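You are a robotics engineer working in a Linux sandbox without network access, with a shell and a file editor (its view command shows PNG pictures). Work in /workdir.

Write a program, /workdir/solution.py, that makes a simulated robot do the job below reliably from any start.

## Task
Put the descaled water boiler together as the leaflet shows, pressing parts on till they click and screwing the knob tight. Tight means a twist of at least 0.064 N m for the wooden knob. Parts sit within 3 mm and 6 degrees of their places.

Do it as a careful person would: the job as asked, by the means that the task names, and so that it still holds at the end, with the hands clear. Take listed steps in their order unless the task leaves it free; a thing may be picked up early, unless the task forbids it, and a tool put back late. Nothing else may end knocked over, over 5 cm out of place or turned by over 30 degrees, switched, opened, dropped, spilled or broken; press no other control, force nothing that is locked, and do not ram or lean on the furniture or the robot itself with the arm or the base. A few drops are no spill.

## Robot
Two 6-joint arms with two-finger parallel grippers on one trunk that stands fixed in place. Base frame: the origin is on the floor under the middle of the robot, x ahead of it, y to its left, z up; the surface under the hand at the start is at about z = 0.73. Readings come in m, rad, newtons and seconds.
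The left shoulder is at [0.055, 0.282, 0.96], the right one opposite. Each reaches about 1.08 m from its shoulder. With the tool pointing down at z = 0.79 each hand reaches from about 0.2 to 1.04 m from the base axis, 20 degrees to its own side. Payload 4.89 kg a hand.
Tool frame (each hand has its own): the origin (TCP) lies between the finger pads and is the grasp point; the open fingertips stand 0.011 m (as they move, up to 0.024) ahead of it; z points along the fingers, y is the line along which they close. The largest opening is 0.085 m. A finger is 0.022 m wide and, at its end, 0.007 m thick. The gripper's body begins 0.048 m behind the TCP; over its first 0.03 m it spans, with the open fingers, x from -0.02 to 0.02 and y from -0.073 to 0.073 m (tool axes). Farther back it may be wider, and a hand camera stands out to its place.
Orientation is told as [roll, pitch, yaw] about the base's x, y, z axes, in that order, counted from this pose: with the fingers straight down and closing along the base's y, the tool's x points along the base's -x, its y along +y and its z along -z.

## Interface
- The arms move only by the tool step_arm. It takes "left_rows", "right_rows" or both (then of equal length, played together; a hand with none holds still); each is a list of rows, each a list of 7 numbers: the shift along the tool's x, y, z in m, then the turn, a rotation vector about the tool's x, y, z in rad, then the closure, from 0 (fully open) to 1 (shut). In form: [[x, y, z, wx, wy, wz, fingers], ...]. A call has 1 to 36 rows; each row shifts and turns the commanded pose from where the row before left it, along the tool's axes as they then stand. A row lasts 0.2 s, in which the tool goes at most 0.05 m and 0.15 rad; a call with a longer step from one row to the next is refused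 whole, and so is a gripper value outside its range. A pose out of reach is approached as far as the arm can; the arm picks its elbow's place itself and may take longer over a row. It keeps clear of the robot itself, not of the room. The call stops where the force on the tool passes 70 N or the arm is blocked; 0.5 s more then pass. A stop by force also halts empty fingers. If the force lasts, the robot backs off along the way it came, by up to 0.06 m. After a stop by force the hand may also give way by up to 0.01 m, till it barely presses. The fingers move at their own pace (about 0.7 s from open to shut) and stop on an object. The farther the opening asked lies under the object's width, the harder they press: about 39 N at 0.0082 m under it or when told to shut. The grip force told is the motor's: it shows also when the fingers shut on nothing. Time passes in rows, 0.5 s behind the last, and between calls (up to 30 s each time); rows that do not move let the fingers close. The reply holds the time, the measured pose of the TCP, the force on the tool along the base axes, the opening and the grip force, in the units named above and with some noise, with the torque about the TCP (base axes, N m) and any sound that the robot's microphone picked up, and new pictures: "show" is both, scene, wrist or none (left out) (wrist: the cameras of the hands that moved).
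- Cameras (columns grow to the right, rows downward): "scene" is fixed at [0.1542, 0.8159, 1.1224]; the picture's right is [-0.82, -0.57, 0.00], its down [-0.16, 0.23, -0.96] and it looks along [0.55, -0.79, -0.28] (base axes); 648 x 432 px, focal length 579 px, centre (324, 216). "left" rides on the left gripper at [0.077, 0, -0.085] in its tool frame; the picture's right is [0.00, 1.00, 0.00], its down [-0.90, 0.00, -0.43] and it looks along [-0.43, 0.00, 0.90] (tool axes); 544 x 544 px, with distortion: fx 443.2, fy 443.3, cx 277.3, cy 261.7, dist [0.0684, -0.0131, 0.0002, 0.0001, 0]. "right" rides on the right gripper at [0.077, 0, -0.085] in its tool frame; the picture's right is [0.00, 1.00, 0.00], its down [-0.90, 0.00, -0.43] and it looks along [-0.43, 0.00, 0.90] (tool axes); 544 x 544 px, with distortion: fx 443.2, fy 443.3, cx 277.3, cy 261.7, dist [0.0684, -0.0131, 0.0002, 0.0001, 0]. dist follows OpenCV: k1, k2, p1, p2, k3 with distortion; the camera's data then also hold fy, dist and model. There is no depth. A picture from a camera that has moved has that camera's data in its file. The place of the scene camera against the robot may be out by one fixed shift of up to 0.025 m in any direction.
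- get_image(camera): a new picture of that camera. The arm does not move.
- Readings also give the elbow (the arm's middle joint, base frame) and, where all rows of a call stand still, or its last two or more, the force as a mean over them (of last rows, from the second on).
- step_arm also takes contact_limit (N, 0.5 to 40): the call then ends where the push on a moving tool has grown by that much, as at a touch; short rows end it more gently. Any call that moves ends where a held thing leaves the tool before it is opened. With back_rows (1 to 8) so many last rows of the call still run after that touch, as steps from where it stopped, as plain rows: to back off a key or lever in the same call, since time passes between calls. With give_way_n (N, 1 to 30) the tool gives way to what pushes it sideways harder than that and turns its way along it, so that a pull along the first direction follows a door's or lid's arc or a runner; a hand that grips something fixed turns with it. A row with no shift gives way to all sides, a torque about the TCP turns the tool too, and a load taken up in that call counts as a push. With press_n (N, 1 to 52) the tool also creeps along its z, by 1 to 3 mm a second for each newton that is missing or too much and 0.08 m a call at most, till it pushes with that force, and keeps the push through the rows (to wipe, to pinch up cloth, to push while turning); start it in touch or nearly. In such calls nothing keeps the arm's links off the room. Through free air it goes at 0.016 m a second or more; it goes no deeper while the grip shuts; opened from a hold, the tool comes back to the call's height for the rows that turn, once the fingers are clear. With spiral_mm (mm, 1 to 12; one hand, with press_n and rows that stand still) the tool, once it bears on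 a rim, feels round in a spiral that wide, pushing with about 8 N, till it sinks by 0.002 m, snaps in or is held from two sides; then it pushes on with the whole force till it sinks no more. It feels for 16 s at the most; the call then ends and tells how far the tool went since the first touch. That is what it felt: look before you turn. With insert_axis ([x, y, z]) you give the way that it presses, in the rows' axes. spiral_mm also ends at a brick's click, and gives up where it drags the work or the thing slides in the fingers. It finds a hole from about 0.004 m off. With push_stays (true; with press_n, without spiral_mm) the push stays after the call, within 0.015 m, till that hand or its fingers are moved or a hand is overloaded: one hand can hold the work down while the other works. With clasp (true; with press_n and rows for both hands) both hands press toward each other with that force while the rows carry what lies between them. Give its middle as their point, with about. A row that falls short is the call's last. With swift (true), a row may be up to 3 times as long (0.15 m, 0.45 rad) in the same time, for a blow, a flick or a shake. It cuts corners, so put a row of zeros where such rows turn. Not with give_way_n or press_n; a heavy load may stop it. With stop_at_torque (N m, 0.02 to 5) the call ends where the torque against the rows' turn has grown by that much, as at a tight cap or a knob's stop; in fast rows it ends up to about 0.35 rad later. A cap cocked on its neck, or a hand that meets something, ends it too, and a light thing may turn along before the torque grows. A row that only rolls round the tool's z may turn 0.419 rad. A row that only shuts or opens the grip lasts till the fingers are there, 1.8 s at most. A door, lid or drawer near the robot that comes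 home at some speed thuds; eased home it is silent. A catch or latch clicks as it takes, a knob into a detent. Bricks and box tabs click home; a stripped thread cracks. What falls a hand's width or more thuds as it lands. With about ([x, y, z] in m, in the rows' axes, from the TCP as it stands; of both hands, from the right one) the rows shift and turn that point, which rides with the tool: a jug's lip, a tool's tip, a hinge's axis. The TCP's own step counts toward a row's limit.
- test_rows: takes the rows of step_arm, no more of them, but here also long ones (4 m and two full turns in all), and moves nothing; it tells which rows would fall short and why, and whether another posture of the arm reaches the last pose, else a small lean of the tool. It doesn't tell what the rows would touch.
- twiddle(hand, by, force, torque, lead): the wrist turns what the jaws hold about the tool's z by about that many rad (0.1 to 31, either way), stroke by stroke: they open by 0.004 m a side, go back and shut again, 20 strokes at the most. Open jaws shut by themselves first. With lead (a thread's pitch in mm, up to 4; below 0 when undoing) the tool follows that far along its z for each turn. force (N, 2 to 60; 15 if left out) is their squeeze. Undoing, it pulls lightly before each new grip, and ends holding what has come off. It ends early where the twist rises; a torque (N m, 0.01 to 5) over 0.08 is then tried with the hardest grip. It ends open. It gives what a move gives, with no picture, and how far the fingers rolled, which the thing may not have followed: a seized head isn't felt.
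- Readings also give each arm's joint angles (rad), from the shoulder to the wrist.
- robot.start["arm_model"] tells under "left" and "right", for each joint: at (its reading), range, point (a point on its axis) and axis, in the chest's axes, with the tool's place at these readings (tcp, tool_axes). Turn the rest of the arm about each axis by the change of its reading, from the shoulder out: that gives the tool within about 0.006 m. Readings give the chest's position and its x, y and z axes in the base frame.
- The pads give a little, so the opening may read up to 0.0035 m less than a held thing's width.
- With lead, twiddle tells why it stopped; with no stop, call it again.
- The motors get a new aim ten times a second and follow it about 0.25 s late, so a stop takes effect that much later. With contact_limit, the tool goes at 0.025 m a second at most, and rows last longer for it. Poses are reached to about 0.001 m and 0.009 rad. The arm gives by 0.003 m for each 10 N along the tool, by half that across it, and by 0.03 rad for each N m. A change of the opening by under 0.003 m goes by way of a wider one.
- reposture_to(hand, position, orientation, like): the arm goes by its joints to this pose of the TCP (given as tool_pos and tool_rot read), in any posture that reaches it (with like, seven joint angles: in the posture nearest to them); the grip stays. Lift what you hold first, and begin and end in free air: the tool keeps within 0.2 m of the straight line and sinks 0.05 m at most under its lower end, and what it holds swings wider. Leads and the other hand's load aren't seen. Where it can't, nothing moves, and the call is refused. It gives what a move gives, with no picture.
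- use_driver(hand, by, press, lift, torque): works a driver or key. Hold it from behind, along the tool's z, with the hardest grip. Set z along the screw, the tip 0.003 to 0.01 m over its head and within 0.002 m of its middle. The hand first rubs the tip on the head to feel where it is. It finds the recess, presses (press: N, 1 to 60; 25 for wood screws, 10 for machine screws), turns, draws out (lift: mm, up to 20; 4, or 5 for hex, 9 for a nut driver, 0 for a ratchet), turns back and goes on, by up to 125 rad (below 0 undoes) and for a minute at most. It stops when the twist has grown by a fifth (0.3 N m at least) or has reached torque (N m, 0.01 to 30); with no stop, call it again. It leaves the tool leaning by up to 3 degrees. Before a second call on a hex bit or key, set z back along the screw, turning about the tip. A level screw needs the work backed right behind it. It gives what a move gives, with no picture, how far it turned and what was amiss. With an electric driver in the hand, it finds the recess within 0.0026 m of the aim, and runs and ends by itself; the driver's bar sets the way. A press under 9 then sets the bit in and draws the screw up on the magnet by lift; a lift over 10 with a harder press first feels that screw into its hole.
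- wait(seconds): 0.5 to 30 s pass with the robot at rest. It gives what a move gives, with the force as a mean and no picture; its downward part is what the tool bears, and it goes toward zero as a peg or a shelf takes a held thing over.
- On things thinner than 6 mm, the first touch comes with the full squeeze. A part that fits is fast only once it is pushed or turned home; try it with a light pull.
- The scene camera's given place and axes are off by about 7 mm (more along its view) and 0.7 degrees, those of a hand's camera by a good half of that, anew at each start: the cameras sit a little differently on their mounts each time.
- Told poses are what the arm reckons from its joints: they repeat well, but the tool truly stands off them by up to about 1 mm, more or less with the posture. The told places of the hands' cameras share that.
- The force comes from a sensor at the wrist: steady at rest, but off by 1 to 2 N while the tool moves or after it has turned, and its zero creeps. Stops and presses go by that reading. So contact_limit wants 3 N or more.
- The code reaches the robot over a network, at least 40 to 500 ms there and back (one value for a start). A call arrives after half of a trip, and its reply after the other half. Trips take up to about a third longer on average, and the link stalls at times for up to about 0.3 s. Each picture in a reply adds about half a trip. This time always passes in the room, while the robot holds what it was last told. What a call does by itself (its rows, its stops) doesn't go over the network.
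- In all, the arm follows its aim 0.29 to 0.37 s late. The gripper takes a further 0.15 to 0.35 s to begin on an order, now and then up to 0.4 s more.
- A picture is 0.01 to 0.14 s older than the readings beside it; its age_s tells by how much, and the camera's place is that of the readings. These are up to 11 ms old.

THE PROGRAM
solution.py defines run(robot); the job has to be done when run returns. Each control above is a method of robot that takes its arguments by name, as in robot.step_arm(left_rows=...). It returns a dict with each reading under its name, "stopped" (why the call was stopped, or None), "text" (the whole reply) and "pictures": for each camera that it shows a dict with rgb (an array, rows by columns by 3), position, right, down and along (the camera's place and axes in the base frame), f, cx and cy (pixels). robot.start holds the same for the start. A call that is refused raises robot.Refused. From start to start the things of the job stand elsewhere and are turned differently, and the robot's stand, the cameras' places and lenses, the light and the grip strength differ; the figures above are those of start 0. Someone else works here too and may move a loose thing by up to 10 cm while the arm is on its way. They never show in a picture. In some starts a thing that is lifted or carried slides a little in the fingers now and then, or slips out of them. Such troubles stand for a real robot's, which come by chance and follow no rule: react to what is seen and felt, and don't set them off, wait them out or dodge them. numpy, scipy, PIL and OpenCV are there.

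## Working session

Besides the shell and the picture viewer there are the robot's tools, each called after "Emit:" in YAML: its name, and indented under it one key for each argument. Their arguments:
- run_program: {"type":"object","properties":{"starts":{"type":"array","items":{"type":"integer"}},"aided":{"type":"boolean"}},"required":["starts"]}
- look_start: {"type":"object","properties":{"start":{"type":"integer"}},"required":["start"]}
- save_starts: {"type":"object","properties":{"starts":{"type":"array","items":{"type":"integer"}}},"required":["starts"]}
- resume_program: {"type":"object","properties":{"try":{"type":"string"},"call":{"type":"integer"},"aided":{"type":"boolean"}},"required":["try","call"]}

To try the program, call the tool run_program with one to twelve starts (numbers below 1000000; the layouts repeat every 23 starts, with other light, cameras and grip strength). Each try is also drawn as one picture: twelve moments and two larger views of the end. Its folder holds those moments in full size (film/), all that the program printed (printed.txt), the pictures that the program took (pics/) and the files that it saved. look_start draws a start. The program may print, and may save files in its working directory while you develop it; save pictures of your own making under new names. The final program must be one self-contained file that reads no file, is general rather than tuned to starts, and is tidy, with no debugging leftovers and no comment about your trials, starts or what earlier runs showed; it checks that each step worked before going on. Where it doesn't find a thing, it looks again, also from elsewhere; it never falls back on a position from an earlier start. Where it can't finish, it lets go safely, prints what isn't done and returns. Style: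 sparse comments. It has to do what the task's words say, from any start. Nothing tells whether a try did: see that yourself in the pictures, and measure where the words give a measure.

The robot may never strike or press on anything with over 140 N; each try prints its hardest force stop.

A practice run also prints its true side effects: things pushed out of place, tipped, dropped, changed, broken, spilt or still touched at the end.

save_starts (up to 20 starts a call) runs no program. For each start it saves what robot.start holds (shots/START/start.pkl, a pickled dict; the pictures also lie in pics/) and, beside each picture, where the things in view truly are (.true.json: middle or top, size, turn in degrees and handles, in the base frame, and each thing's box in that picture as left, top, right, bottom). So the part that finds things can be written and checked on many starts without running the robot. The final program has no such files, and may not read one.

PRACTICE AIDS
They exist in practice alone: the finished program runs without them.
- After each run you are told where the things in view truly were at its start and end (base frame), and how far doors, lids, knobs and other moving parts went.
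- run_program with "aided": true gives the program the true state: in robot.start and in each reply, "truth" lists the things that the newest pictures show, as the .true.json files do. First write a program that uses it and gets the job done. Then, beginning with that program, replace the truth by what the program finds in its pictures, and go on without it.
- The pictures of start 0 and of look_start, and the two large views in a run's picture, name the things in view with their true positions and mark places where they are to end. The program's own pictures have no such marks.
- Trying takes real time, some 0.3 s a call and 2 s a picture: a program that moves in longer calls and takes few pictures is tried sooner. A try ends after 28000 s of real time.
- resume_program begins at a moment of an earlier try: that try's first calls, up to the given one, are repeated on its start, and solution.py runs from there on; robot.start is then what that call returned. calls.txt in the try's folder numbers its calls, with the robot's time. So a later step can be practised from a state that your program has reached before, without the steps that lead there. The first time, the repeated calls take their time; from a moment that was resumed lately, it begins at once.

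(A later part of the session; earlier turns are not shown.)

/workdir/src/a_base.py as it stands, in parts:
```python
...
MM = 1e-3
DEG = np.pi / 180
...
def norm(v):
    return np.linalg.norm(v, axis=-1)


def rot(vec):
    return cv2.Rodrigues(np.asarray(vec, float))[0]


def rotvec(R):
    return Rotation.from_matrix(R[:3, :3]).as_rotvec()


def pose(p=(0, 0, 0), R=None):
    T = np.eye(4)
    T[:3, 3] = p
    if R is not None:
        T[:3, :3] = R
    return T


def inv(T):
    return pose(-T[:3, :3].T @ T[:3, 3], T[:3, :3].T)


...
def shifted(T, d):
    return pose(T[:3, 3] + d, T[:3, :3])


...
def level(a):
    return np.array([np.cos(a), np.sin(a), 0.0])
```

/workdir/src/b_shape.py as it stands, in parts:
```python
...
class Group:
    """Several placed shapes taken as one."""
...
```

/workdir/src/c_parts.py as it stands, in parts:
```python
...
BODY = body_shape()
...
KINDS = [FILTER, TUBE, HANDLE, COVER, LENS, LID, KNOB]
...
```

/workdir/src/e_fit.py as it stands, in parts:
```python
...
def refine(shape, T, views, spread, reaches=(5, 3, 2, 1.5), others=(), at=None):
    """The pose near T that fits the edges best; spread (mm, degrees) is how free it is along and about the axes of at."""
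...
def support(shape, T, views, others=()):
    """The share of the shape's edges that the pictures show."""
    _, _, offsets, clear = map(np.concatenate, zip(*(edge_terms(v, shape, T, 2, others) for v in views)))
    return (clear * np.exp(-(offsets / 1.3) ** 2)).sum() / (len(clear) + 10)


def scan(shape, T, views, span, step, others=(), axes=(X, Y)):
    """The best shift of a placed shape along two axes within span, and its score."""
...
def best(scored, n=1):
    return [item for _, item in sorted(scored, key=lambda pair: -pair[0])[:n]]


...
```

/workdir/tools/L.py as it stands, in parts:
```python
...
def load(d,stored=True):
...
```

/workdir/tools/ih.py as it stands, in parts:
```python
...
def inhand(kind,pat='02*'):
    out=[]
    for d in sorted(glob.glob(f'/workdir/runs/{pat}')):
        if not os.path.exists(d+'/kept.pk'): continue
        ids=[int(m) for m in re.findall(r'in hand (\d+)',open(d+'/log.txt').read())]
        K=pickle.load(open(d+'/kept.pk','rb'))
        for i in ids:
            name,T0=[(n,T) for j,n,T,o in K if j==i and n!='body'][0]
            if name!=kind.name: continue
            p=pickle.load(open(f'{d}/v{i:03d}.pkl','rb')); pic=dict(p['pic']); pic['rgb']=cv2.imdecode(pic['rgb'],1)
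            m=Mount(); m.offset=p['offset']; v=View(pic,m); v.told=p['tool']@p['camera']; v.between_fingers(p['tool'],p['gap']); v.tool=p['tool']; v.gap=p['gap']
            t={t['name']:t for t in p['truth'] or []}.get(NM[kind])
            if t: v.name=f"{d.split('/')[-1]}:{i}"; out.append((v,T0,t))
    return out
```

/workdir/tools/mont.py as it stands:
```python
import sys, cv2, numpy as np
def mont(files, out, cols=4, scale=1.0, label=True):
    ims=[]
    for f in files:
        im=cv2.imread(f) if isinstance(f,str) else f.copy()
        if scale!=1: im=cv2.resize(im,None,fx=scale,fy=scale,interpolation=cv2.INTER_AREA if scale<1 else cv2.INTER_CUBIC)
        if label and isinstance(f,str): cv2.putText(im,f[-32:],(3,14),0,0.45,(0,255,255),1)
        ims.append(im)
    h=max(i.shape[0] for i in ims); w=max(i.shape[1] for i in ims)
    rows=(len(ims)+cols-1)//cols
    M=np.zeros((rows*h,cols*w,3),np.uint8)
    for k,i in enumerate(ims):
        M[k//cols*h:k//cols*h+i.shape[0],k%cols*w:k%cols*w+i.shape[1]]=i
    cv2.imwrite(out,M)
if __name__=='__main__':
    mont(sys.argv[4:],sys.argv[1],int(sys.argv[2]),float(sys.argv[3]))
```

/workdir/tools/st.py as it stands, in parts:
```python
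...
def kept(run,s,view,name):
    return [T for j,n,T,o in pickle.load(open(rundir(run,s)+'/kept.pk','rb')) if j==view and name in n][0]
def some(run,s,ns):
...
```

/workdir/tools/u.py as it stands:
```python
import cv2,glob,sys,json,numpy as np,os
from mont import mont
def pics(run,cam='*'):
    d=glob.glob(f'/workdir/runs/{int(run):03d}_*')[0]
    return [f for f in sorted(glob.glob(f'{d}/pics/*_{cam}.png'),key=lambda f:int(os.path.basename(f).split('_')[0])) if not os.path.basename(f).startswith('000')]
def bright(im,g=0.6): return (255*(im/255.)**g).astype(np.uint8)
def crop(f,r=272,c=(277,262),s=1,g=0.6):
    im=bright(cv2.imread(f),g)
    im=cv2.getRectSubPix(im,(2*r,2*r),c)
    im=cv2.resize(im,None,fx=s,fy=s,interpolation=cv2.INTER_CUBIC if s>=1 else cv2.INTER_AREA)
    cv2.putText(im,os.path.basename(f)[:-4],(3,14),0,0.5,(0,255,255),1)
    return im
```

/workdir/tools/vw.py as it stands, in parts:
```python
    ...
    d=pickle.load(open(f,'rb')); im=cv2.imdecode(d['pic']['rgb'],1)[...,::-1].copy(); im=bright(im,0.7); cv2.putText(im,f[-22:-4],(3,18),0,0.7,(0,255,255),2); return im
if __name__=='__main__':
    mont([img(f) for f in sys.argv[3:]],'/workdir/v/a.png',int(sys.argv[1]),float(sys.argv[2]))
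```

View /workdir/v/a.png

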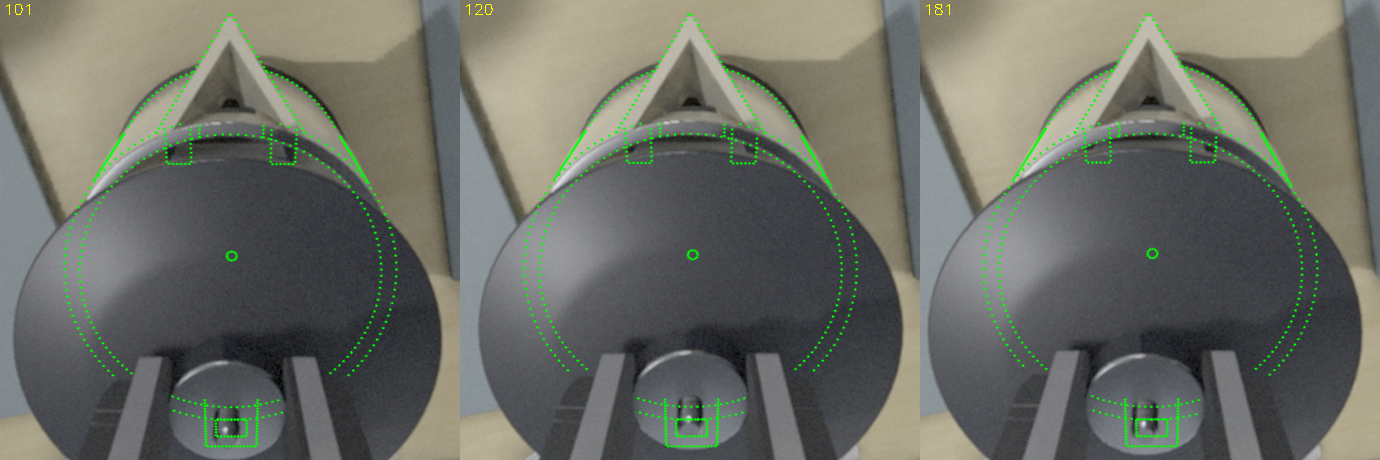

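```bash
cd /workdir && cat src/e_fit.py src/d_view.py
```

```text
# ---------------------------------------------------------------- fitting shapes to pictures

UNITS = np.repeat([MM, DEG], 3)
FLAT = (10, 10, 0.01, 0.01, 0.01, 10)
LEVEL = (5, 5, 2, 0.01, 0.01, 10)
LOOSE = (5, 5, 2, 4, 4, 10)
PROPPED = (5, 5, 4, 6, 6, 10)


def edge_terms(view, shape, T, reach, others=()):
    """World points on the shape's edges, pixels per metre across them, their offsets and how clear they are."""
    pts, uv, normals = view.edges_of(shape, T, others)
    world = apply(T, pts)
    rate = ((view.project(world + 0.1 * MM * np.eye(3)[:, None]) - uv) * normals).sum(-1).T / (0.1 * MM)
    return (world, rate, *view.find_edges(uv, normals, reach))


def leverage(world, rate, at):
    return np.hstack([rate @ at[:3, :3], np.cross(world - at[:3, 3], rate) @ at[:3, :3]]) * UNITS


def nudge(x):
    return pose(x[:3] * MM, rot(x[3:] * DEG))


def robust_step(J, offsets, clear, reach, spread, gone):
    prior, x = 1 / np.array(spread, float) ** 2, np.zeros(len(gone))
    for scale in (0.6, 0.4, 0.3):
        w = clear / (1 + ((offsets - J @ x) / (scale * reach)) ** 2)
        x = np.linalg.solve(J.T @ (J * w[:, None]) + np.diag(prior), J.T @ (w * offsets) - prior * gone)
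    return x


def refine(shape, T, views, spread, reaches=(5, 3, 2, 1.5), others=(), at=None):
    """The pose near T that fits the edges best; spread (mm, degrees) is how free it is along and about the axes of at."""
    at = pose(apply(T, shape.middle)) if at is None else at
    gone = np.zeros(6)
    for reach in reaches:
        world, rate, offsets, clear = map(np.concatenate, zip(*(edge_terms(v, shape, T, reach, others) for v in views)))
        x = robust_step(leverage(world, rate, at), offsets, clear / (1 + len(clear) / (80 * len(views))), reach, spread, gone)
        gone += x
        T = at @ nudge(x) @ inv(at) @ T
    return T


def calibrate(views, body=None, reaches=(8, 5, 3, 2, 1.5)):
    """Fits the camera's mount to the finger pads and, along with its pose, to the body."""
    mount, gone = views[0].mount, np.r_[np.zeros(6), views[0].mount.offset[:3, 3] / MM, rotvec(views[0].mount.offset) / DEG]
    for reach in reaches:
        terms = []
        for view in views:
            view.screens = []
            world, rate, offsets, clear = edge_terms(view, pad_shape(view.gap), view.tool, reach)
            terms.append((np.hstack([np.zeros((len(world), 6)), -leverage(world, rate, view.T)]), offsets, clear))
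            view.between_fingers(view.tool, view.gap)
            if body is not None:
                world, rate, offsets, clear = edge_terms(view, BODY, body, reach)
                terms.append((np.hstack([leverage(world, rate, body), -leverage(world, rate, view.T)]), offsets, clear))
        x = robust_step(*map(np.concatenate, zip(*terms)), reach, (10, 10, 0.2, 0.03, 0.03, 10, 2, 2, 2, 0.1, 0.1, 0.1), gone)
        gone += x
        mount.offset = mount.offset @ nudge(x[6:])
        body = None if body is None else body @ nudge(x[:6])
    return body


def support(shape, T, views, others=()):
    """The share of the shape's edges that the pictures show."""
    _, _, offsets, clear = map(np.concatenate, zip(*(edge_terms(v, shape, T, 2, others) for v in views)))
    return (clear * np.exp(-(offsets / 1.3) ** 2)).sum() / (len(clear) + 10)


def scan(shape, T, views, span, step, others=(), axes=(X, Y)):
    """The best shift of a placed shape along two axes within span, and its score."""
    line = np.arange(-round(span / step), round(span / step) + 1) * step
    shifts = box(line, line, [0])[:, :2] @ np.array(axes)
    total, count = np.zeros(len(shifts)), 8
    for view in views:
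        pts, _, normals = view.edges_of(shape, T, others)
        if len(pts):
            skip = len(pts) // 70 + 1
            world, normals = apply(T, pts[::skip]), normals[::skip]
            slack = int(np.clip(round(0.7 * step * view.focal[0] / norm(world[0] - view.eye)), 1, 8))
            uv = np.clip(np.rint(view.project(world + shifts[:, None])), 0, view.size - 1).astype(int)
            turn = np.rint(heading(normals.T) * 8 / np.pi).astype(int) % 8
            total += skip * view.ridges(slack)[turn, uv[..., 1], uv[..., 0]].sum(1) / 255
            count += skip * len(world)
    return total.max() / count, shifted(T, shifts[total.argmax()])


def best(scored, n=1):
    return [item for _, item in sorted(scored, key=lambda pair: -pair[0])[:n]]


def find_mount(views):
    """Finds where the camera sits from the finger pads, which all its pictures show alike."""
    view = views[0]
    still = View({**view.picture, "rgb": np.median([v.rgb for v in views], 0)}, Mount())
    still.told, pads, axes = view.told, pad_shape(view.gap), view.told[:3, :3].T
    tries = [scan(pads, shifted(view.tool, depth * MM * axes[2]), [still], 0.015, 0.5 * MM, axes=axes[:2])
             for depth in range(-22, 23)]
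    fits = [refine(pads, T, [still], (2, 2, 2, 0.3, 0.3, 0.3), at=view.told) for T in best(tries, 6)]
    T, = best([(support(pads, T, [still]), T) for T in fits])
    note('pads', round(support(pads, T, [still]), 2))  #DEV
    view.mount.offset = inv(view.told) @ view.tool @ inv(T) @ view.told
    calibrate(views, reaches=(3, 2, 1.5))


def resting(kind, down, yaw, xy, z):
    T = pose(R=rot(Z * yaw) @ rot(swing(down, -Z)))
    return shifted(T, [*(xy[:2] - apply(T, kind.shape.middle)[:2]), z - apply(T, kind.shape.corners)[:, 2].min()])


def identify(kind, xy, levels, views, span, others=()):
    """Tries every way the part can lie near xy; gives the best supported poses with their support."""
    fits = []
    for down in kind.rests:
        turns = 1 if kind.round and abs(down[2]) > 0.99 else 36 if kind is HANDLE else 18
        tries = [scan(kind.shape, resting(kind, down, 2 * np.pi * i / turns, xy, z), views, span, max(2 * MM, span / 9), others)
                 for i in range(turns) for z in levels]
        for T in best(tries, 4):
            T = refine(kind.shape, T, views, FLAT, (8, 5, 4), others)
            for spread, doubt in ((LEVEL, 0), (LOOSE, 0.06)):
                fit = refine(kind.shape, T, views, spread, (6, 4, 3, 2, 1.5), others)
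                fits.append((support(kind.shape, fit, views, others) - doubt, fit))
    return fits + propped(kind.shape, *best(fits), views, others)


def propped(shape, T, views, others, lean=9):
    """Fits that lean from T, as across an edge."""
    fits = []
    for a in np.arange(6) * np.pi / 3:
        _, fit = scan(shape, turned(T, lean * DEG * level(a), apply(T, shape.middle)), views, 4 * MM, MM, others)
        fit = refine(shape, fit, views, PROPPED, (8, 6, 4, 3, 2, 1.5), others)
        fits.append((support(shape, fit, views, others) - 0.1, fit))
    return fits


def askew(shape, fits, views, others):
    """Fits that lean further and further from the best of the given ones."""
    found = propped(shape, *best(fits), views, others, 24)
    for lean in (14, 6):
        found += propped(shape, *best(found), views, others, lean)
    return found


def held_pose(shape, T, at, view, others, aside):
    """The pose of a part pinched at at, where it may have slid down from T; a view from aside also shows a swing."""
    fits = []
    for slide, angle in itertools.product((0, 2.5 * MM, 5 * MM, 8 * MM), range(-12, 13, 3) if aside else [0]):
        start = shifted(turned(T, angle * DEG * at[:3, 1], at[:3, 3]), -slide * Z)
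        if aside:
            fit = refine(shape, start, [view], (1.5, 1, 1.5, 0.3, 3, 0.3), (12, 9, 6, 4, 3, 2, 1.5), others, at)
            moved = inv(at) @ fit @ inv(T) @ at
            doubt = 12 * norm(moved[:3, 3]) + 0.25 * norm(rotvec(moved))
        else:
            spread, doubt = ((1, 0.3, 1, 0.2, 1.5, 0.3), 0.14 + 8 * slide) if slide else ((1, 0.3, 0.4, 0.2, 0.7, 0.3), 0)
            fit = refine(shape, start, [view], spread, (6, 4, 3, 2, 1.5), others, at)
        fits.append((support(shape, fit, [view], others) - doubt, fit))
    return best(fits)[0]


def near_seat(kind, seat, views, others):
    """Fits of a part that has come down on its seat or beside it."""
    span = 0.055 if kind is LID else 0.02
    tries = [scan(kind.shape, shifted(seat, up * Z), views, span, 1.5 * MM, others) for up in np.linspace(0, kind.entry, 7)]
    places = [refine(kind.shape, T, views, LOOSE, (6, 4, 3, 2, 1.5), others) for T in best(tries, 3)]
    fits = [(support(kind.shape, T, views, others), T) for T in places]
    return fits + propped(kind.shape, *best(fits), views, others)


# ---------------------------------------------------------------- finding things

def likeness(view, tint):
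    """For each pixel, how well it matches a tint."""
    red, blue, leeway, lighter = tint
    rgb = cv2.blur(view.rgb, (3, 3))
    r, g, b = np.log(rgb.astype(np.float32) + 5).transpose(2, 0, 1)
    like = np.exp(-((r - g - red) ** 2 + (b - g - blue) ** 2) / leeway ** 2)
    if lighter > 0:
        like *= np.clip((b - np.log(cv2.medianBlur(rgb[..., 2], 151) + np.float32(5))) / 0.3, 0, 1)
    if lighter < 0:
        like *= np.clip((np.percentile(g, 75) - g - 0.6) / 0.5, 0, 1)
    return like


def table_map(views, images, z, screens, step=3 * MM):
    """Points at height z and the mean of what the images show there (nan where unseen)."""
    pts = np.dstack(np.meshgrid(np.arange(0.25, 1.05, step), np.arange(-0.7, 0.7, step), z, indexing="ij"))
    total, count = np.zeros((2, *pts.shape[:2]))
    for view, image in zip(views, images):
        free = view.free.copy()
        for screen in screens:
            free[view.silhouette(*screen) > 0] = 0
        uv = view.project(pts)
        seen = view.shows(uv) & (sample(free, uv) > 0)
        total += sample(image, uv) * seen
        count += seen
    return pts, total / np.where(count > 0, count + 0.2, np.nan)


def peaks(pts, values, apart, count):
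    top = (values == ndimage.maximum_filter(values, 2 * int(apart) + 1)) & (values > 0.015)
    return best(zip(values[top], pts[top]), count)


def outside(polygon, pts):
    """How far the points lie outside the convex hull of the polygon's corners, seen from above."""
    sides = ConvexHull(polygon[:, :2]).equations
    return (pts[..., :2] @ sides[:, :2].T + sides[:, 2]).max(-1)


def find_table(views):
    pts, like = table_map(views, [likeness(v, (0.09, -0.33, 0.2, 0)) for v in views], TABLE, (), 6 * MM)
    patches, _ = ndimage.label(ndimage.binary_opening(like > 0.4, iterations=2))
    return pts[patches == np.bincount(patches[patches > 0]).argmax()]


def candidates(kind, views, z, screens, area, likely):
    """Spots of the part's colour and size within area, those near the likely region first."""
    pts, like = table_map(views, [likeness(v, kind.tint) for v in views], z, screens)
    like, cells = np.nan_to_num(like) * (outside(np.vstack([area, likely]), pts) < 0.04), kind.size / (3 * MM)
    blobs = ndimage.gaussian_filter(like, 0.35 * cells) - 1.3 * ndimage.gaussian_filter(like, 1.2 * cells)
    return peaks(pts, blobs * np.interp(outside(likely, pts), (0.03, 0.15), (1, 0.4)), cells, 8)


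def colour_match(kind, T, views, enough=0.25):
    shares = []
    for view in views:
        inside = view.silhouette(kind.shape, T) * view.free > 0
        shares.append(likeness(view, kind.tint)[inside].sum() / (inside.sum() + 1))
    return min(np.mean(shares) / enough, 1)


def seeing(views, point, screens, count=3):
    """The nearest views that show the point."""
    def shown(view):
        return view.shows(view.project(point), 15) and not any(
            shape.hides(apply(inv(T), [point]), apply(inv(T), view.eye))[0] for shape, T in (*screens, *view.screens))
    return best([(-norm(v.eye - point), v) for v in views if shown(v)], count)


def find_boards(views, screens):
    bluish = [np.clip(2 * likeness(v, (-0.1, 0.02, 0.25, 0)), 0, 1) * 2 - 1 for v in views]
    pts, like = table_map(views, bluish, BOARD_TOP, screens, 5 * MM)
    like, grid = np.float32(np.nan_to_num(like)), box(*[np.arange(-44, 45) * 5] * 2, [0])
    yaws, scores = np.arange(-44, 45, 2) * DEG, []
    for yaw in yaws:
        beyond = (abs(grid @ rot(Z * yaw))[:, :2] - (135, 145)).max(1).reshape(89, 89)
        kernel = -np.clip(beyond / 4, -1, 1) * (abs(beyond) < 20)
        scores.append(cv2.filter2D(like, -1, kernel / abs(kernel).sum()))
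    spots = np.dstack([pts[..., :2], yaws[np.argmax(scores, 0)]])
    boards = []
    for x, y, yaw in peaks(spots, np.max(scores, 0), 50, 2):
        near = seeing(views, np.array([x, y, BOARD_TOP]), (), 4)
        T = refine(HANDLE_BOARD, pose((x, y, TABLE), rot(Z * yaw)), near, FLAT, (12, 8, 5, 3), screens)
        ways = [(shape, T @ pose(R=rot(Z * a))) for shape in (LID_BOARD, HANDLE_BOARD) for a in (0, np.pi)]
        boards += best([(support(*way, near, screens), way) for way in ways])
    return boards


def place_body(shape, T, views):
    """Finds the body's turn about an axis near T's; gives its support and pose."""
    tries = [scan(shape, T @ pose(R=rot(Z * a * DEG)), views, 2 * MM, 2 * MM) for a in range(0, 360, 4)]
    fits = [refine(shape, T, views, FLAT) for T in best(tries, 3)]
    return max(((support(shape, T, views), T) for T in fits), key=lambda pair: pair[0])


def find_body(shape, views):
    """Looks all over the table for the boiler's round outline, then for its turn."""
    found = []
    for point in box(np.arange(0.44, 0.96, 0.08), np.arange(-0.28, 0.3, 0.08), [TABLE]):
        near = best([(-norm(v.project(point + 0.1 * Z) - v.size / 2), v) for v in views], 3)
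        score, T = scan(ROUND, pose(point), near, 0.04, 4 * MM)
        found.append((score, (T, near)))
    fits = [place_body(shape, refine(ROUND, T, near, FLAT, (6, 4)), near) for T, near in best(found, 3)]
    return max(fits, key=lambda pair: pair[0])


# ---------------------------------------------------------------- pictures

SLOPE_UNIT = np.float32(5e-5)


def sample(image, uv):
    flat = np.ascontiguousarray(uv, np.float32).reshape(-1, 2)
    padded = np.vstack([flat, np.zeros((-len(flat) % 512 or 512, 2), np.float32)]).reshape(-1, 512, 2)
    out = cv2.remap(image, padded, None, cv2.INTER_LINEAR, borderMode=cv2.BORDER_REPLICATE)
    return out.reshape((-1,) + image.shape[2:])[:len(flat)].reshape(uv.shape[:-1] + image.shape[2:])


class Mount:
    """How a camera truly sits against its told place."""

    def __init__(self):
        self.offset = np.eye(4)


class View:
    def __init__(self, picture, mount):
        u, _, v = np.linalg.svd(np.column_stack([picture["right"], picture["down"], picture["along"]]))
        self.told = pose(picture["position"], u @ v)
        self.picture, self.mount = picture, mount
        self.focal = np.array([picture["f"], picture.get("fy", picture["f"])], float)
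        self.centre = np.array([picture["cx"], picture["cy"]], float)
        self.dist = np.array(picture.get("dist", np.zeros(5)), float)
        self.rgb = np.asarray(picture["rgb"], np.uint8)
        self.size = np.array(self.rgb.shape[1::-1])
        self.free = np.ones(self.rgb.shape[:2], np.uint8)
        self.screens = []
        self._slopes, self._ridges = None, {}

    def between_fingers(self, tool, gap):
        fingers = Shape(plain=finger_blocks(gap))
        self.screens = [(fingers, tool)]
        self.free = 1 - cv2.dilate(self.silhouette(fingers, tool), np.ones((9, 9), np.uint8))

    @property
    def T(self):
        return self.told @ self.mount.offset

    @property
    def eye(self):
        return self.T[:3, 3]

    @property
    def slopes(self):
        if self._slopes is None:
            log = np.log(cv2.GaussianBlur(self.rgb.astype(np.float32), (0, 0), 0.7) + 25)
            self._slopes = [np.int16(cv2.Sobel(log, cv2.CV_32F, dx, 1 - dx, scale=1 / 8) / SLOPE_UNIT) for dx in (1, 0)]
        return self._slopes

    def pixels(self, q):
        x, y = (q[..., i] / np.maximum(q[..., 2], 0.01) for i in (0, 1))
        k1, k2, p1, p2, k3 = self.dist
        r2 = np.minimum(x * x + y * y, 1.5)
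        k = 1 + r2 * (k1 + r2 * (k2 + r2 * k3))
        return np.stack([x * k + 2 * p1 * x * y + p2 * (r2 + 2 * x * x),
                         y * k + 2 * p2 * x * y + p1 * (r2 + 2 * y * y)], -1) * self.focal + self.centre

    def project(self, pts):
        return self.pixels(apply(inv(self.T), pts))

    def shows(self, uv, margin=4):
        return ((uv > margin) & (uv < self.size - 1 - margin)).all(-1)

    def silhouette(self, shape, T):
        mask = np.zeros(self.rgb.shape[:2], np.uint8)
        for piece in shape.pieces:
            uv = np.clip(self.project(apply(T, piece)), -4000, 4000)
            cv2.fillConvexPoly(mask, cv2.convexHull(np.int32(uv * 8)), 1, shift=3)
        return mask

    def edges_of(self, shape, T, others=()):
        """The visible edge points of a placed shape: in its frame, in pixels, and their pixel normals."""
        pts, tans = shape.outline(apply(inv(T), self.eye))
        world = apply(T, pts)
        uv = self.project(world)
        seen = self.shows(uv)
        for other, place in (*self.screens, *others):
            if other is not shape:
                seen &= ~other.hides(apply(inv(place), world), apply(inv(place), self.eye))
        pts, uv = pts[seen], uv[seen]
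        along = unit(self.project(apply(T, pts + 0.1 * MM * tans[seen])) - uv)
        return pts, uv, np.column_stack([-along[:, 1], along[:, 0]])

    def contrast(self, uv, normals):
        gx, gy = (sample(g, uv) * SLOPE_UNIT for g in self.slopes)
        nx, ny = normals[..., :1], normals[..., 1:]
        return np.maximum(norm(gx * nx + gy * ny) - 0.5 * norm(gy * nx - gx * ny), 0)

    def find_edges(self, uv, normals, reach):
        """Offset along each normal to the likeliest edge in the picture, and how clear it is."""
        steps = np.arange(-np.ceil(reach) - 1, np.ceil(reach) + 1.1)
        along = np.column_stack([normals[:, 1], -normals[:, 0]])[:, None]
        line = uv[:, None] + steps[:, None] * normals[:, None]
        c = sum(self.contrast(line + s * along, normals[:, None]) for s in (-1, 0, 1)) / 3
        before, mid, after = c[:, :-2], c[:, 1:-1], c[:, 2:]
        clear = mid ** 2 / (mid ** 2 + 0.03 ** 2)
        merit = clear * mid ** 0.3 * np.exp(-(steps[1:-1] / reach) ** 2) * (mid >= before) * (mid > after)
        at = np.arange(len(uv)), merit.argmax(1)
        bend = np.minimum(before[at] - 2 * mid[at] + after[at], -1e-9)
        fine = np.clip(0.5 * (before[at] - after[at]) / bend, -0.5, 0.5)
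        return steps[1:-1][at[1]] + fine, clear[at] * (merit[at] > 0)

    def ridges(self, slack):
        """For eight directions, how clear an edge runs within slack pixels of each pixel."""
        if not self._ridges:
            (gx, gy), maps = (g * SLOPE_UNIT for g in self.slopes), []
            for a in np.arange(8) * np.pi / 8:
                nx, ny = np.float32(level(a)[:2])
                c = np.maximum(norm(gx * nx + gy * ny) - 0.5 * norm(gy * nx - gx * ny), 0)
                before, after = (np.roll(c, (round(s * ny), round(s * nx)), (0, 1)) for s in (-1, 1))
                maps.append(np.uint8(np.minimum(1000 * c, 255) * (c >= before) * (c >= after)))
            self._ridges[0] = np.array(maps)
        if slack not in self._ridges:
            disc = cv2.getStructuringElement(cv2.MORPH_ELLIPSE, (2 * slack + 1,) * 2)
            clear = np.uint8(255 - 255 / (1 + (np.arange(256) / (20 + 8 * slack)) ** 2))
            maps = np.array([cv2.GaussianBlur(clear[cv2.dilate(m, disc)], (0, 0), 0.5 * slack) for m in self._ridges[0]])
            maps[:, [0, -1]] = maps[:, :, [0, -1]] = 60
            self._ridges = {0: self._ridges[0], **dict(list(self._ridges.items())[-1:]), slack: maps}
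        return self._ridges[slack]
```

```bash
cd /workdir && cat src/g_room.py; cat tools/L.py; cat tools/ed.py; cat build.sh final.sh res.sh; ls tools dev
```

```text
# ---------------------------------------------------------------- free room

@functools.lru_cache
def gripper_points(width, opening):
    """The fingertips as they close from opening to width, and the rest of the gripper, in the tool's frame."""
    inner, outer, tip = width / MM / 2, opening / MM / 2, finger_tip(width) / MM
    outline = [(s * x, tip - back) for s in (-1, 1) for x, back in ((7, 0), (9.9, 1.1), (11, 4), (11, 38))]
    tips = [np.array([(x, s * y, z) for x, z in outline for y in (inner, outer + 6.8)]) for s in (-1, 1)]
    fingers = finger_blocks(opening)
    return skin(tips + fingers[1::3], 3), skin(palm_blocks() + fingers[2::3], 11)


def arm_points(arm, T):
    """The undersides of the forearm and the wrist."""
    joints = arm.chain(arm.joints(T))[0]
    centres = np.vstack([joints[1:]] + [dotted(a, b, 0.05)[0] for a, b in zip(joints, joints[1:])])
    under = np.vstack([ring(0, r, z, 0.03)[0] for r, z in ((0.025, -0.06), (0.06, -0.03))])
    return (centres[:, None] + under).reshape(-1, 3)


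def arm_balls(arm, T):
    """Centres and radii of balls that cover the arm and its gripper."""
    joints = np.vstack([arm.base, arm.chain(arm.joints(T))[0], apply(T, -0.15 * Z)])
    links = np.vstack([joints] + [dotted(a, b, 0.05)[0] for a, b in zip(joints, joints[1:])])
    hand = apply(T, [(0, 0, -0.1), (0.07, 0, -0.1), (-0.02, 0, -0.1), *box([0], (-0.035, 0.035), (-0.07, -0.01))])
    return np.vstack([links, hand]), np.repeat([0.062, 0.042], [len(links), len(hand)])


def clearance(a, b):
    return (norm(a[0][:, None] - b[0]) - a[1][:, None] - b[1]).min()


class Ground:
    """How high things stand on the table, on a grid of 1 mm. Unmodelled things stand beyond x = far."""

    CORNER = np.array([0.0, -0.95])

    def __init__(self, things, far):
        self.far = far
        heights = np.zeros((1400, 1900), np.uint8)
        pieces = [apply(T, piece) for shape, T in things for piece in shape.pieces]
        for piece in sorted(pieces, key=lambda p: p[:, 2].max()):
            top = int(np.clip(np.ceil((piece[:, 2].max() - TABLE) / MM - 0.3), 0, 255))
            cv2.fillConvexPoly(heights, cv2.convexHull(np.int32((piece[:, :2] - self.CORNER)[:, ::-1] / MM + 0.5)), top)
        self.near, self.wide = (cv2.dilate(heights, cv2.getStructuringElement(cv2.MORPH_ELLIPSE, (n, n))) for n in (5, 17))

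    def height(self, pts, grid):
        cells = np.clip(np.rint((pts[..., :2] - self.CORNER) / MM).astype(int), 0, np.array(grid.shape) - 1)
        return TABLE + grid[cells[..., 0], cells[..., 1]] * MM

    def room(self, pts, grid=None):
        return (pts[..., 2] - self.height(pts, self.wide if grid is None else grid)).min(-1)

    def intrusion(self, pts):
        """How deep the points dip into the space where the unmodelled things may be."""
        beyond = pts[pts[:, 0] > self.far]
        return (TABLE + np.minimum(1.7 * (beyond[:, 0] - self.far), 0.28) - beyond[:, 2]).max(initial=0)

    def open_spots(self, area):
        """The roomiest flat spot in each third of the area."""
        pts = box(*(np.arange(area[:, i].min(), area[:, i].max(), 5 * MM) for i in (0, 1)), [0])
        pts[:, 2] = self.height(pts, self.near)
        flat = cv2.distanceTransform(np.uint8(self.wide == self.near), cv2.DIST_L2, 5)
        free = cv2.distanceTransform(np.uint8(self.near < 10), cv2.DIST_L2, 5)
        low = cv2.distanceTransform(np.uint8(self.near < 50), cv2.DIST_L2, 5)
        room = self.height(pts, np.minimum(np.minimum(2.5 * flat, free), 0.7 * low)) - TABLE
        room = np.minimum(np.minimum(room, -2 * outside(area, pts)), 0.08) - 0.1 * pts[:, 0]
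        third = np.digitize(pts[:, 1], np.percentile(pts[:, 1], (33, 67)))
        return [pts[np.where(third == i, room, -1).argmax()] for i in range(3)]

    def path(self, arm, start, goal, pts, margin=0.02):
        """Poses along the joints' straight way, raised over whatever is in between."""
        a, b = arm.joints(start), arm.joints(goal)
        rough = [arm.chain(q)[1] for q in np.linspace(a, b, 9)]
        steps = [inv(p) @ q for p, q in zip(rough, rough[1:])]
        n = 8 * max(max(norm(s[:3, 3]) / 0.042, norm(rotvec(s)) / 0.14) for s in steps)
        poses = [arm.chain(q)[1] for q in np.linspace(a, b, int(n) + 2)]
        clouds = [np.vstack([apply(T, pts), arm_points(arm, T)]) for T in poses]
        depth = np.array([self.intrusion(c) for c in clouds])
        lifts = np.maximum([margin - self.room(c) for c in clouds], depth - np.linspace(depth[0], depth[-1], len(depth)))
        if norm((goal - start)[:2, 3]) > 0.1:
            lifts = np.maximum(lifts, [TABLE + 0.155 - c[:, 2].min() for c in clouds])
        z = np.array([T[2, 3] for T in poses]) + ndimage.maximum_filter1d(np.maximum(lifts, 0), 3)
        z = np.minimum(np.maximum.accumulate(z), np.maximum.accumulate(z[::-1])[::-1])
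        return [shifted(T, (h - T[2, 3]) * Z) for T, h in zip(poses, z)] + [goal]
import glob,pickle,json,os,sys,time
for f in sorted(glob.glob('/workdir/src/*.py')): exec(compile(open(f).read(),f,'exec'))
from mont import mont
from u import bright
np.set_printoptions(precision=4,suppress=True,linewidth=200)
def rundir(n,s=None): return sorted(glob.glob(f'/workdir/runs/{int(n):03d}_start{"*" if s is None else s}'))[0]
def load(d,stored=True):
    M={'left':Mount(),'right':Mount()}; V=[]
    for f in sorted(glob.glob(d+'/v*.pkl')):
        p=pickle.load(open(f,'rb')); pic=dict(p['pic']); pic['rgb']=cv2.imdecode(pic['rgb'],1)
        v=View(pic,M[p['side']]); v.tool,v.gap,v.told=p['tool'],p['gap'],p['tool']@p['camera']; v.side=p['side']; v.truth={t['name']:t for t in p['truth'] or []}; v.name=int(f[-7:-4])
        if 'between_fingers' in dir(v): v.between_fingers(p['tool'],p['gap'])
        if stored: M[p['side']].offset=p['offset']
        V.append(v)
    return V
def truth(s):
    out={}
    for k in range(s%23,40,23):
      for f in glob.glob(f'/workdir/shots/{s if s<40 else k}/pics/*.true.json'):
        d=json.load(open(f))
        for t in (d if isinstance(d,list) else d['things']): out.setdefault(t['name'],t)
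    return out
def overlay(v,shape,T,size=300,g=0.6,pad=12,dots=True):
    pts,uv,n=v.edges_of(shape,T)
    if len(uv)==0: return np.zeros((size,size,3),np.uint8)
    c=(uv.min(0)+uv.max(0))/2; r=(uv.max(0)-uv.min(0)).max()/2+pad; s=size/2/r
    M=np.array([[s,0,size/2-s*c[0]],[0,s,size/2-s*c[1]]])
    im=cv2.warpAffine(bright(v.rgb[...,::-1],g),M,(size,size),flags=cv2.INTER_CUBIC)
    if dots:
        for p in uv: cv2.circle(im,tuple(np.int32((M@[*p,1])*16)),10,(0,255,0),-1,cv2.LINE_AA,4)
    cv2.putText(im,str(getattr(v,'name','')),(3,14),0,0.5,(0,255,255),1)
    return im
def show(T): return f"{T[:3,3]} {Rotation.from_matrix(T[:3,:3]).as_euler('xyz',degrees=True).round(1)}"
def oldviews(run):
    from u import pics
    M={'left':Mount(),'right':Mount()}
    M['left'].offset=nudge(np.array([-0.1,-4.15,6.05,0.33,-0.31,-0.35])); M['right'].offset=nudge(np.array([-3.03,-2.55,2.56,-0.04,-0.06,-0.04]))
    out={}
    for f in pics(run):
        n,c=os.path.basename(f)[:-4].split('_')
        if c in M:
            j=json.load(open(f[:-4]+'.json')); j['rgb']=cv2.imread(f)[...,::-1]
            out[int(n)]=View(j,M[c]); out[int(n)].name=n
    return out
NM=dict(zip(KINDS,['scale filter','steam tube','water boiler handle','switch cover','lamp lens','water boiler lid','wooden knob']))
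def sub(f,a,b,n=1):
    f='/workdir/src/'+f+'.py'; s=open(f).read(); assert s.count(a)>=1,(f,a); open(f,'w').write(s.replace(a,b,n))
def fn(f,name,new):
    """replace a function or method whole"""
    import ast
    f='/workdir/src/'+f+'.py'; s=open(f).read(); L=s.split('\n')
    ns=[n for n in ast.walk(ast.parse(s)) if isinstance(n,(ast.FunctionDef,ast.ClassDef)) and n.name==name and n.col_offset<=4]
    assert len(ns)==1,(name,len(ns)); n=ns[0]
    a=min([n.lineno]+[d.lineno for d in n.decorator_list])
    new=new.strip('\n').split('\n') if new.strip() else []
    open(f,'w').write('\n'.join(L[:a-1]+new+L[n.end_lineno+(0 if new else 1 if n.col_offset else 2):]))
#!/bin/bash
cd /workdir; cat src/*.py "$@" > solution.py
#!/bin/bash
cd /workdir; cat src/*.py | grep -v '#DEV$' > solution.py
#!/bin/bash
# res.sh RUN START CALL experiment.py : builds a solution that goes on from a marked state
cd /workdir; f=$(ls $(printf "runs/%03d_start%s/state_%03d_" $1 $2 $3)*.pk | head -1); echo $f
python3 -c "
import sys,base64,zlib
print('STATE =', repr(base64.b64encode(zlib.compress(open('$f','rb').read())).decode())); print('_calls[0] =', $3)" > /tmp/state.py
./build.sh dev/rec.py /tmp/state.py $4
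dev:
drop.py
e1.py
e10.py
e11.py
e2.py
e3.py
e4.py
e5.py
e6.py
e7.py
e8.py
e9.py
exp.py
lib0.py
lib1.py
rec.py

tools:
L.py
ba.py
ed.py
ih.py
lint.py
m_b2.py
m_body.py
m_hand.py
m_pad.py
m_parts.py
mc.py
meas.py
mont.py
ortho.py
ov.py
st.py
t1.py
t10.py
t11.py
t12.py
t2.py
t3.py
t4.py
t5.py
t6.py
t7.py
t8.py
t9.py
tr.py
u.py
vw.py
```

```bash
cd /workdir && cat > /tmp/neg.py <<'EOF'
from L import *
import re, multiprocessing as mp
def note(*a): pass
def work(d):
    V=load(d); K=pickle.load(open(d+'/kept.pk','rb')); out=[]
    rng=np.random.default_rng(1); kind=None; first=False; inh=None
    for l in open(d+'/log.txt'):
        w=l.split()
        if w[1]=='close': kind=[k for k in KINDS if k.name.startswith(w[2])][0]; first=True
        if w[1]=='in': inh=int(w[3])
        if w[1]=='body' and first and inh==int(w[2]):
            first=False; v=V[inh]
            part=[k for k in K if k[0]==inh and k[1]!='body'][-1]; b=[k for k in K if k[0]==inh and k[1]=='body'][-1]
            v.mount.offset=b[3]; v.screens.append((kind.shape,part[2]))
            whole=Group([(BODY,pose())]+[(k.shape,k.seat) for k in KINDS[:KINDS.index(kind)]])
            def fit(T):
                T = refine(whole, T, [v], (2, 2, 0.01, 0.01, 0.01, 1.5), (8, 5, 3, 2, 1.5))
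                return support(whole, T, [v]), T
            for r in (0.008,0.02,0.03,0.05,0.09):
                B=shifted(b[2],r*level(rng.uniform(0,7)))@pose(R=rot(Z*rng.normal()*0.15))
                s0,T0=fit(B)
                tries = [scan(whole, B @ pose(R=rot(Z * a * DEG)), [v], 0.014, MM) for a in range(-24, 25, 3)]
                s,T = max([(s0, T0), *map(fit, best(tries, 2))], key=lambda pair: pair[0])
                out.append((kind.name,r,float(w[3]),s0,norm((T0-B)[:3,3])/MM,s,norm((T-B)[:3,3])/MM,abs(rotvec(inv(B)@T)[2])/DEG,norm((T-b[2])[:3,3])/MM))
    return out
if __name__=='__main__':
    ds=sorted(glob.glob('/workdir/runs/03[45]_start*'))
    with mp.Pool(4) as p: R=sum(p.map(work,ds),[])
    pickle.dump(R,open('/tmp/neg.pk','wb'))
    for k in KINDS:
        A=np.array([r[1:] for r in R if r[0]==k.name])
        if len(A)==0: continue
        wrong=A[:,7]>3
        print(k.name,len(A),'wrong',wrong.sum(),'by r',[int((wrong&(A[:,0]==r)).sum()) for r in (0.008,0.02,0.03,0.05,0.09)],'top wrong',np.sort(A[wrong,4])[::-1][:6].round(2),'near&wrong',np.sort(A[wrong&(A[:,5]<4)&(A[:,6]<2.5),4])[::-1][:5].round(2),'true min',A[:,1].min())
EOF
nproc; time OMP_NUM_THREADS=1 ./py /tmp/neg.py
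```

```text
2
scale filter 80 wrong 56 by r [0, 8, 16, 16, 16] top wrong [0.49 0.4  0.39 0.39 0.38 0.35] near&wrong [] true min 0.58
steam tube 80 wrong 48 by r [0, 0, 16, 16, 16] top wrong [0.31 0.29 0.28 0.26 0.26 0.25] near&wrong [0.31] true min 0.55
switch cover 80 wrong 60 by r [0, 12, 16, 16, 16] top wrong [0.35 0.35 0.34 0.33 0.31 0.31] near&wrong [0.15 0.14 0.11] true min 0.5
lamp lens 80 wrong 49 by r [0, 1, 16, 16, 16] top wrong [0.34 0.32 0.32 0.31 0.3  0.29] near&wrong [0.23 0.21 0.16] true min 0.45
lid 85 wrong 66 by r [0, 15, 17, 17, 17] top wrong [0.45 0.43 0.41 0.41 0.4  0.4 ] near&wrong [0.22] true min 0.41
knob 75 wrong 45 by r [0, 0, 15, 15, 15] top wrong [0.23 0.22 0.21 0.21 0.2  0.19] near&wrong [0.22 0.11] true min 0.58
real	2m16.462s
user	4m26.052s
sys	0m2.710s
```

```bash
cd /workdir; cat runs/*/printed.txt | grep "trying again\|giving up" | sort | uniq -c | sort -rn | head -30; echo; for r in 31 32 33 34 35; do for d in runs/0${r}_start*; do s=${d##*start}; [ -f $d/log.txt ] && echo -n "$s:$(grep -c ' boards ' $d/log.txt) "; done; echo; done
python3 - <<'EOF'
import glob,re,numpy as np
big=[]
for d in sorted(glob.glob('/workdir/runs/03[1-5]_start*')):
    try: L=[l for l in open(d+'/log.txt') if '  mv' not in l and ' spot ' not in l]
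    except: continue
    k=''
    for i,l in enumerate(L):
        w=l.split()
        if w[1]=='close': k=w[2]
        m=re.match(r'\d+ body (\d+) ([\d.]+) \[(.*)\] (.*)',l)
        if m:
            dd=np.linalg.norm([float(x) for x in m[3].split()]); a=abs(float(m[4]))
            if dd>3 or a>1.5: print(d[-12:],k,L[i-1].split()[1],l.strip())
EOF
```

```text
     19 trying again: the fingers met something at the knob
     13 trying again: there is no way to take the switch cover
     12 trying again: the switch cover has moved
     12 trying again: the lid slipped out of the fingers
      9 trying again: there is no way to take the lid
      9 trying again: there is no way to take the handle
      8 trying again: the lid has moved
      7 trying again: the steam tube did not go home
      6 trying again: the scale filter slipped out of the fingers
      6 giving up: test; not fitted: scale filter, steam tube, handle, switch cover, lamp lens, lid, knob
      4 trying again: the steam tube does not go in
      4 trying again: the body has moved
      3 trying again: the lid was let go 0.084 off
      3 trying again: the lid was let go 0.041 off
      3 trying again: the lamp lens was let go 0.002 off
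      3 trying again: the knob slipped out of the fingers
      2 trying again: there is no way to take the steam tube
      2 trying again: the switch cover slipped out of the fingers
      2 trying again: the scale filter did not go home
      2 trying again: the lid was let go 0.093 off
      2 trying again: the lid was let go 0.076 off
      2 trying again: the lid was let go 0.059 off
      2 trying again: the lid was let go 0.058 off
      2 trying again: the lid was let go 0.054 off
      2 trying again: the lamp lens did not go home
      2 trying again: the handle has moved
      2 trying again: the fingers missed the lid
      2 trying again: the fingers missed the body
      2 trying again: the fingers met something at the body
      2 giving up: too many tries; not fitted: switch cover, lamp lens, lid, knob

119:1 120:1 121:1 122:1 123:4 124:3 125:1 126:1 
119:1 120:1 122:1 123:2 124:2 125:2 
127:1 128:3 129:2 130:2 131:1 132:2 133:2 134:2 
135:1 136:1 137:1 138:1 139:1 140:1 141:2 142:1 
143:1 144:1 145:2 146:10 147:1 148:1 149:1 150:2 
031_start119  body 128 body 25 0.62 [ 0.8 -8.8] -2.5
031_start120  body 160 body 25 0.67 [ 4.6 -5.7] -2.2
031_start120 scale rails 248 body 32 0.63 [-0.6 -1.7] 3.1
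031_start121  body 126 body 25 0.72 [7.3 0.6] 2.8
031_start125  body 132 body 25 0.67 [3.7 2.2] 0.2
031_start126  body 133 body 25 0.72 [-4.8  6.9] -0.1
032_start120  boards 89 body 18 0.46 [0.9 0.1] -3.6
032_start120  body 162 body 25 0.67 [ 5.  -4.7] -1.1
032_start124 scale in 116 body 27 0.1 [-14.1 -10.8] 0.3
032_start125  arrange 117 body 25 0.13 [14.3 14.4] -6.0
032_start125  body 124 body 26 0.15 [12.4 13.7] -3.6
032_start125  body 235 body 49 0.72 [ 8.2 -1.2] 0.1
033_start127  body 141 body 25 0.73 [-1.   8.2] -0.2
033_start130  arrange 118 body 25 0.15 [-10.  -13.2] 23.5
033_start130  body 125 body 26 0.15 [1.7 9.8] -18.1
033_start130  body 220 body 49 0.67 [-2.4  7.8] -1.4
033_start131  body 130 body 25 0.66 [ 5.7 -5.6] 0.1
033_start132  body 135 body 25 0.66 [-2.9  4.8] -0.0
034_start136  body 124 body 25 0.68 [ 7.8 -3.2] 1.1
034_start137  body 133 body 25 0.69 [ 6.2 -5.5] 1.0
034_start137 knob in 627 body 76 0.7 [ 1.  -1.8] -3.5
034_start140  body 136 body 25 0.7 [-1.   3.7] -1.5
034_start141  boards 70 body 18 0.68 [ 2.3 -2. ] -0.2
034_start142  body 129 body 25 0.74 [ 2.8 -7.3] 0.7
035_start143  body 137 body 25 0.67 [ 5.9 -5.5] -1.6
035_start144  body 113 body 25 0.68 [ 7.9 -0.3] 2.0
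035_start144 steam in 223 body 41 0.46 [1.1 1. ] 1.6
035_start145  body 122 body 25 0.68 [ 2.5 -5.5] -0.4
035_start148  body 146 body 25 0.67 [ 8.5 -0.8] 0.8
035_start148 switch in 421 body 50 0.55 [-2.8 -4.7] 0.2
035_start149  body 127 body 25 0.74 [-4.2  6.3] 1.0
035_start150  body 139 body 25 0.12 [ 14. -10.] 24.5
```

```bash
cd /workdir && python3 - <<'EOF'
import glob,re,numpy as np
for d in sorted(glob.glob('/workdir/runs/03[1345]_start*')):
    L=[l for l in open(d+'/log.txt') if '  mv' not in l and ' spot ' not in l]
    k='';out=[];last=None;n=0;h=''
    for l in L+['0 end']:
        w=l.split()
        if w[1] in('probe','spiral'):
            n+=w[1]=='probe'; last=[float(x) for x in re.findall(r'\[([^\]]*)\]',l)[-1].split()]
        elif last is not None:
            if n>1+(k=='knob'): out.append(f'{k[:4]}/{h}:{n}@{np.hypot(*last[:2]):.1f}')
            last=None;n=0
        if w[1]=='close': k=w[2]
        if w[1]=='plan': h=w[2][2]
    print(d[-3:],*out)
EOF
```

```text
119 hand/r:6@1.3 swit/r:6@1.6 lamp/r:5@2.1
120 scal/l:4@2.1 hand/r:2@1.3
121 hand/r:4@1.5
122
123 scal/r:8@1.9
124
125 hand/r:3@1.0
126 hand/r:6@0.8
127 hand/r:5@0.4
128 hand/r:7@1.2
129 scal/l:3@0.7 hand/r:5@0.2 swit/r:5@2.2
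130 hand/r:3@0.4
131 scal/l:2@1.6 hand/r:2@0.8
132 scal/l:3@0.9 hand/r:6@0.9 swit/r:5@1.5
133 scal/l:2@1.2 hand/r:3@0.4
134 swit/r:5@1.4
135 hand/r:4@0.5
136 hand/r:3@0.4
137 hand/r:4@1.7 lid/l:3@2.9
138 scal/l:3@1.2 swit/r:6@1.2
139 hand/r:2@1.5
140 hand/r:6@1.1
141 hand/r:17@2.6
142 swit/r:15@2.4
143 hand/r:3@0.9
144 hand/r:3@0.4 swit/r:5@1.9
145 hand/r:17@1.8 hand/r:2@0.7 lamp/r:13@3.2
146 hand/r:8@1.9 swit/r:15@2.6
147 hand/r:4@1.0 swit/r:3@1.1
148 hand/r:3@1.3 swit/r:3@1.3
149 swit/r:6@2.1
150 hand/r:5@1.3
```

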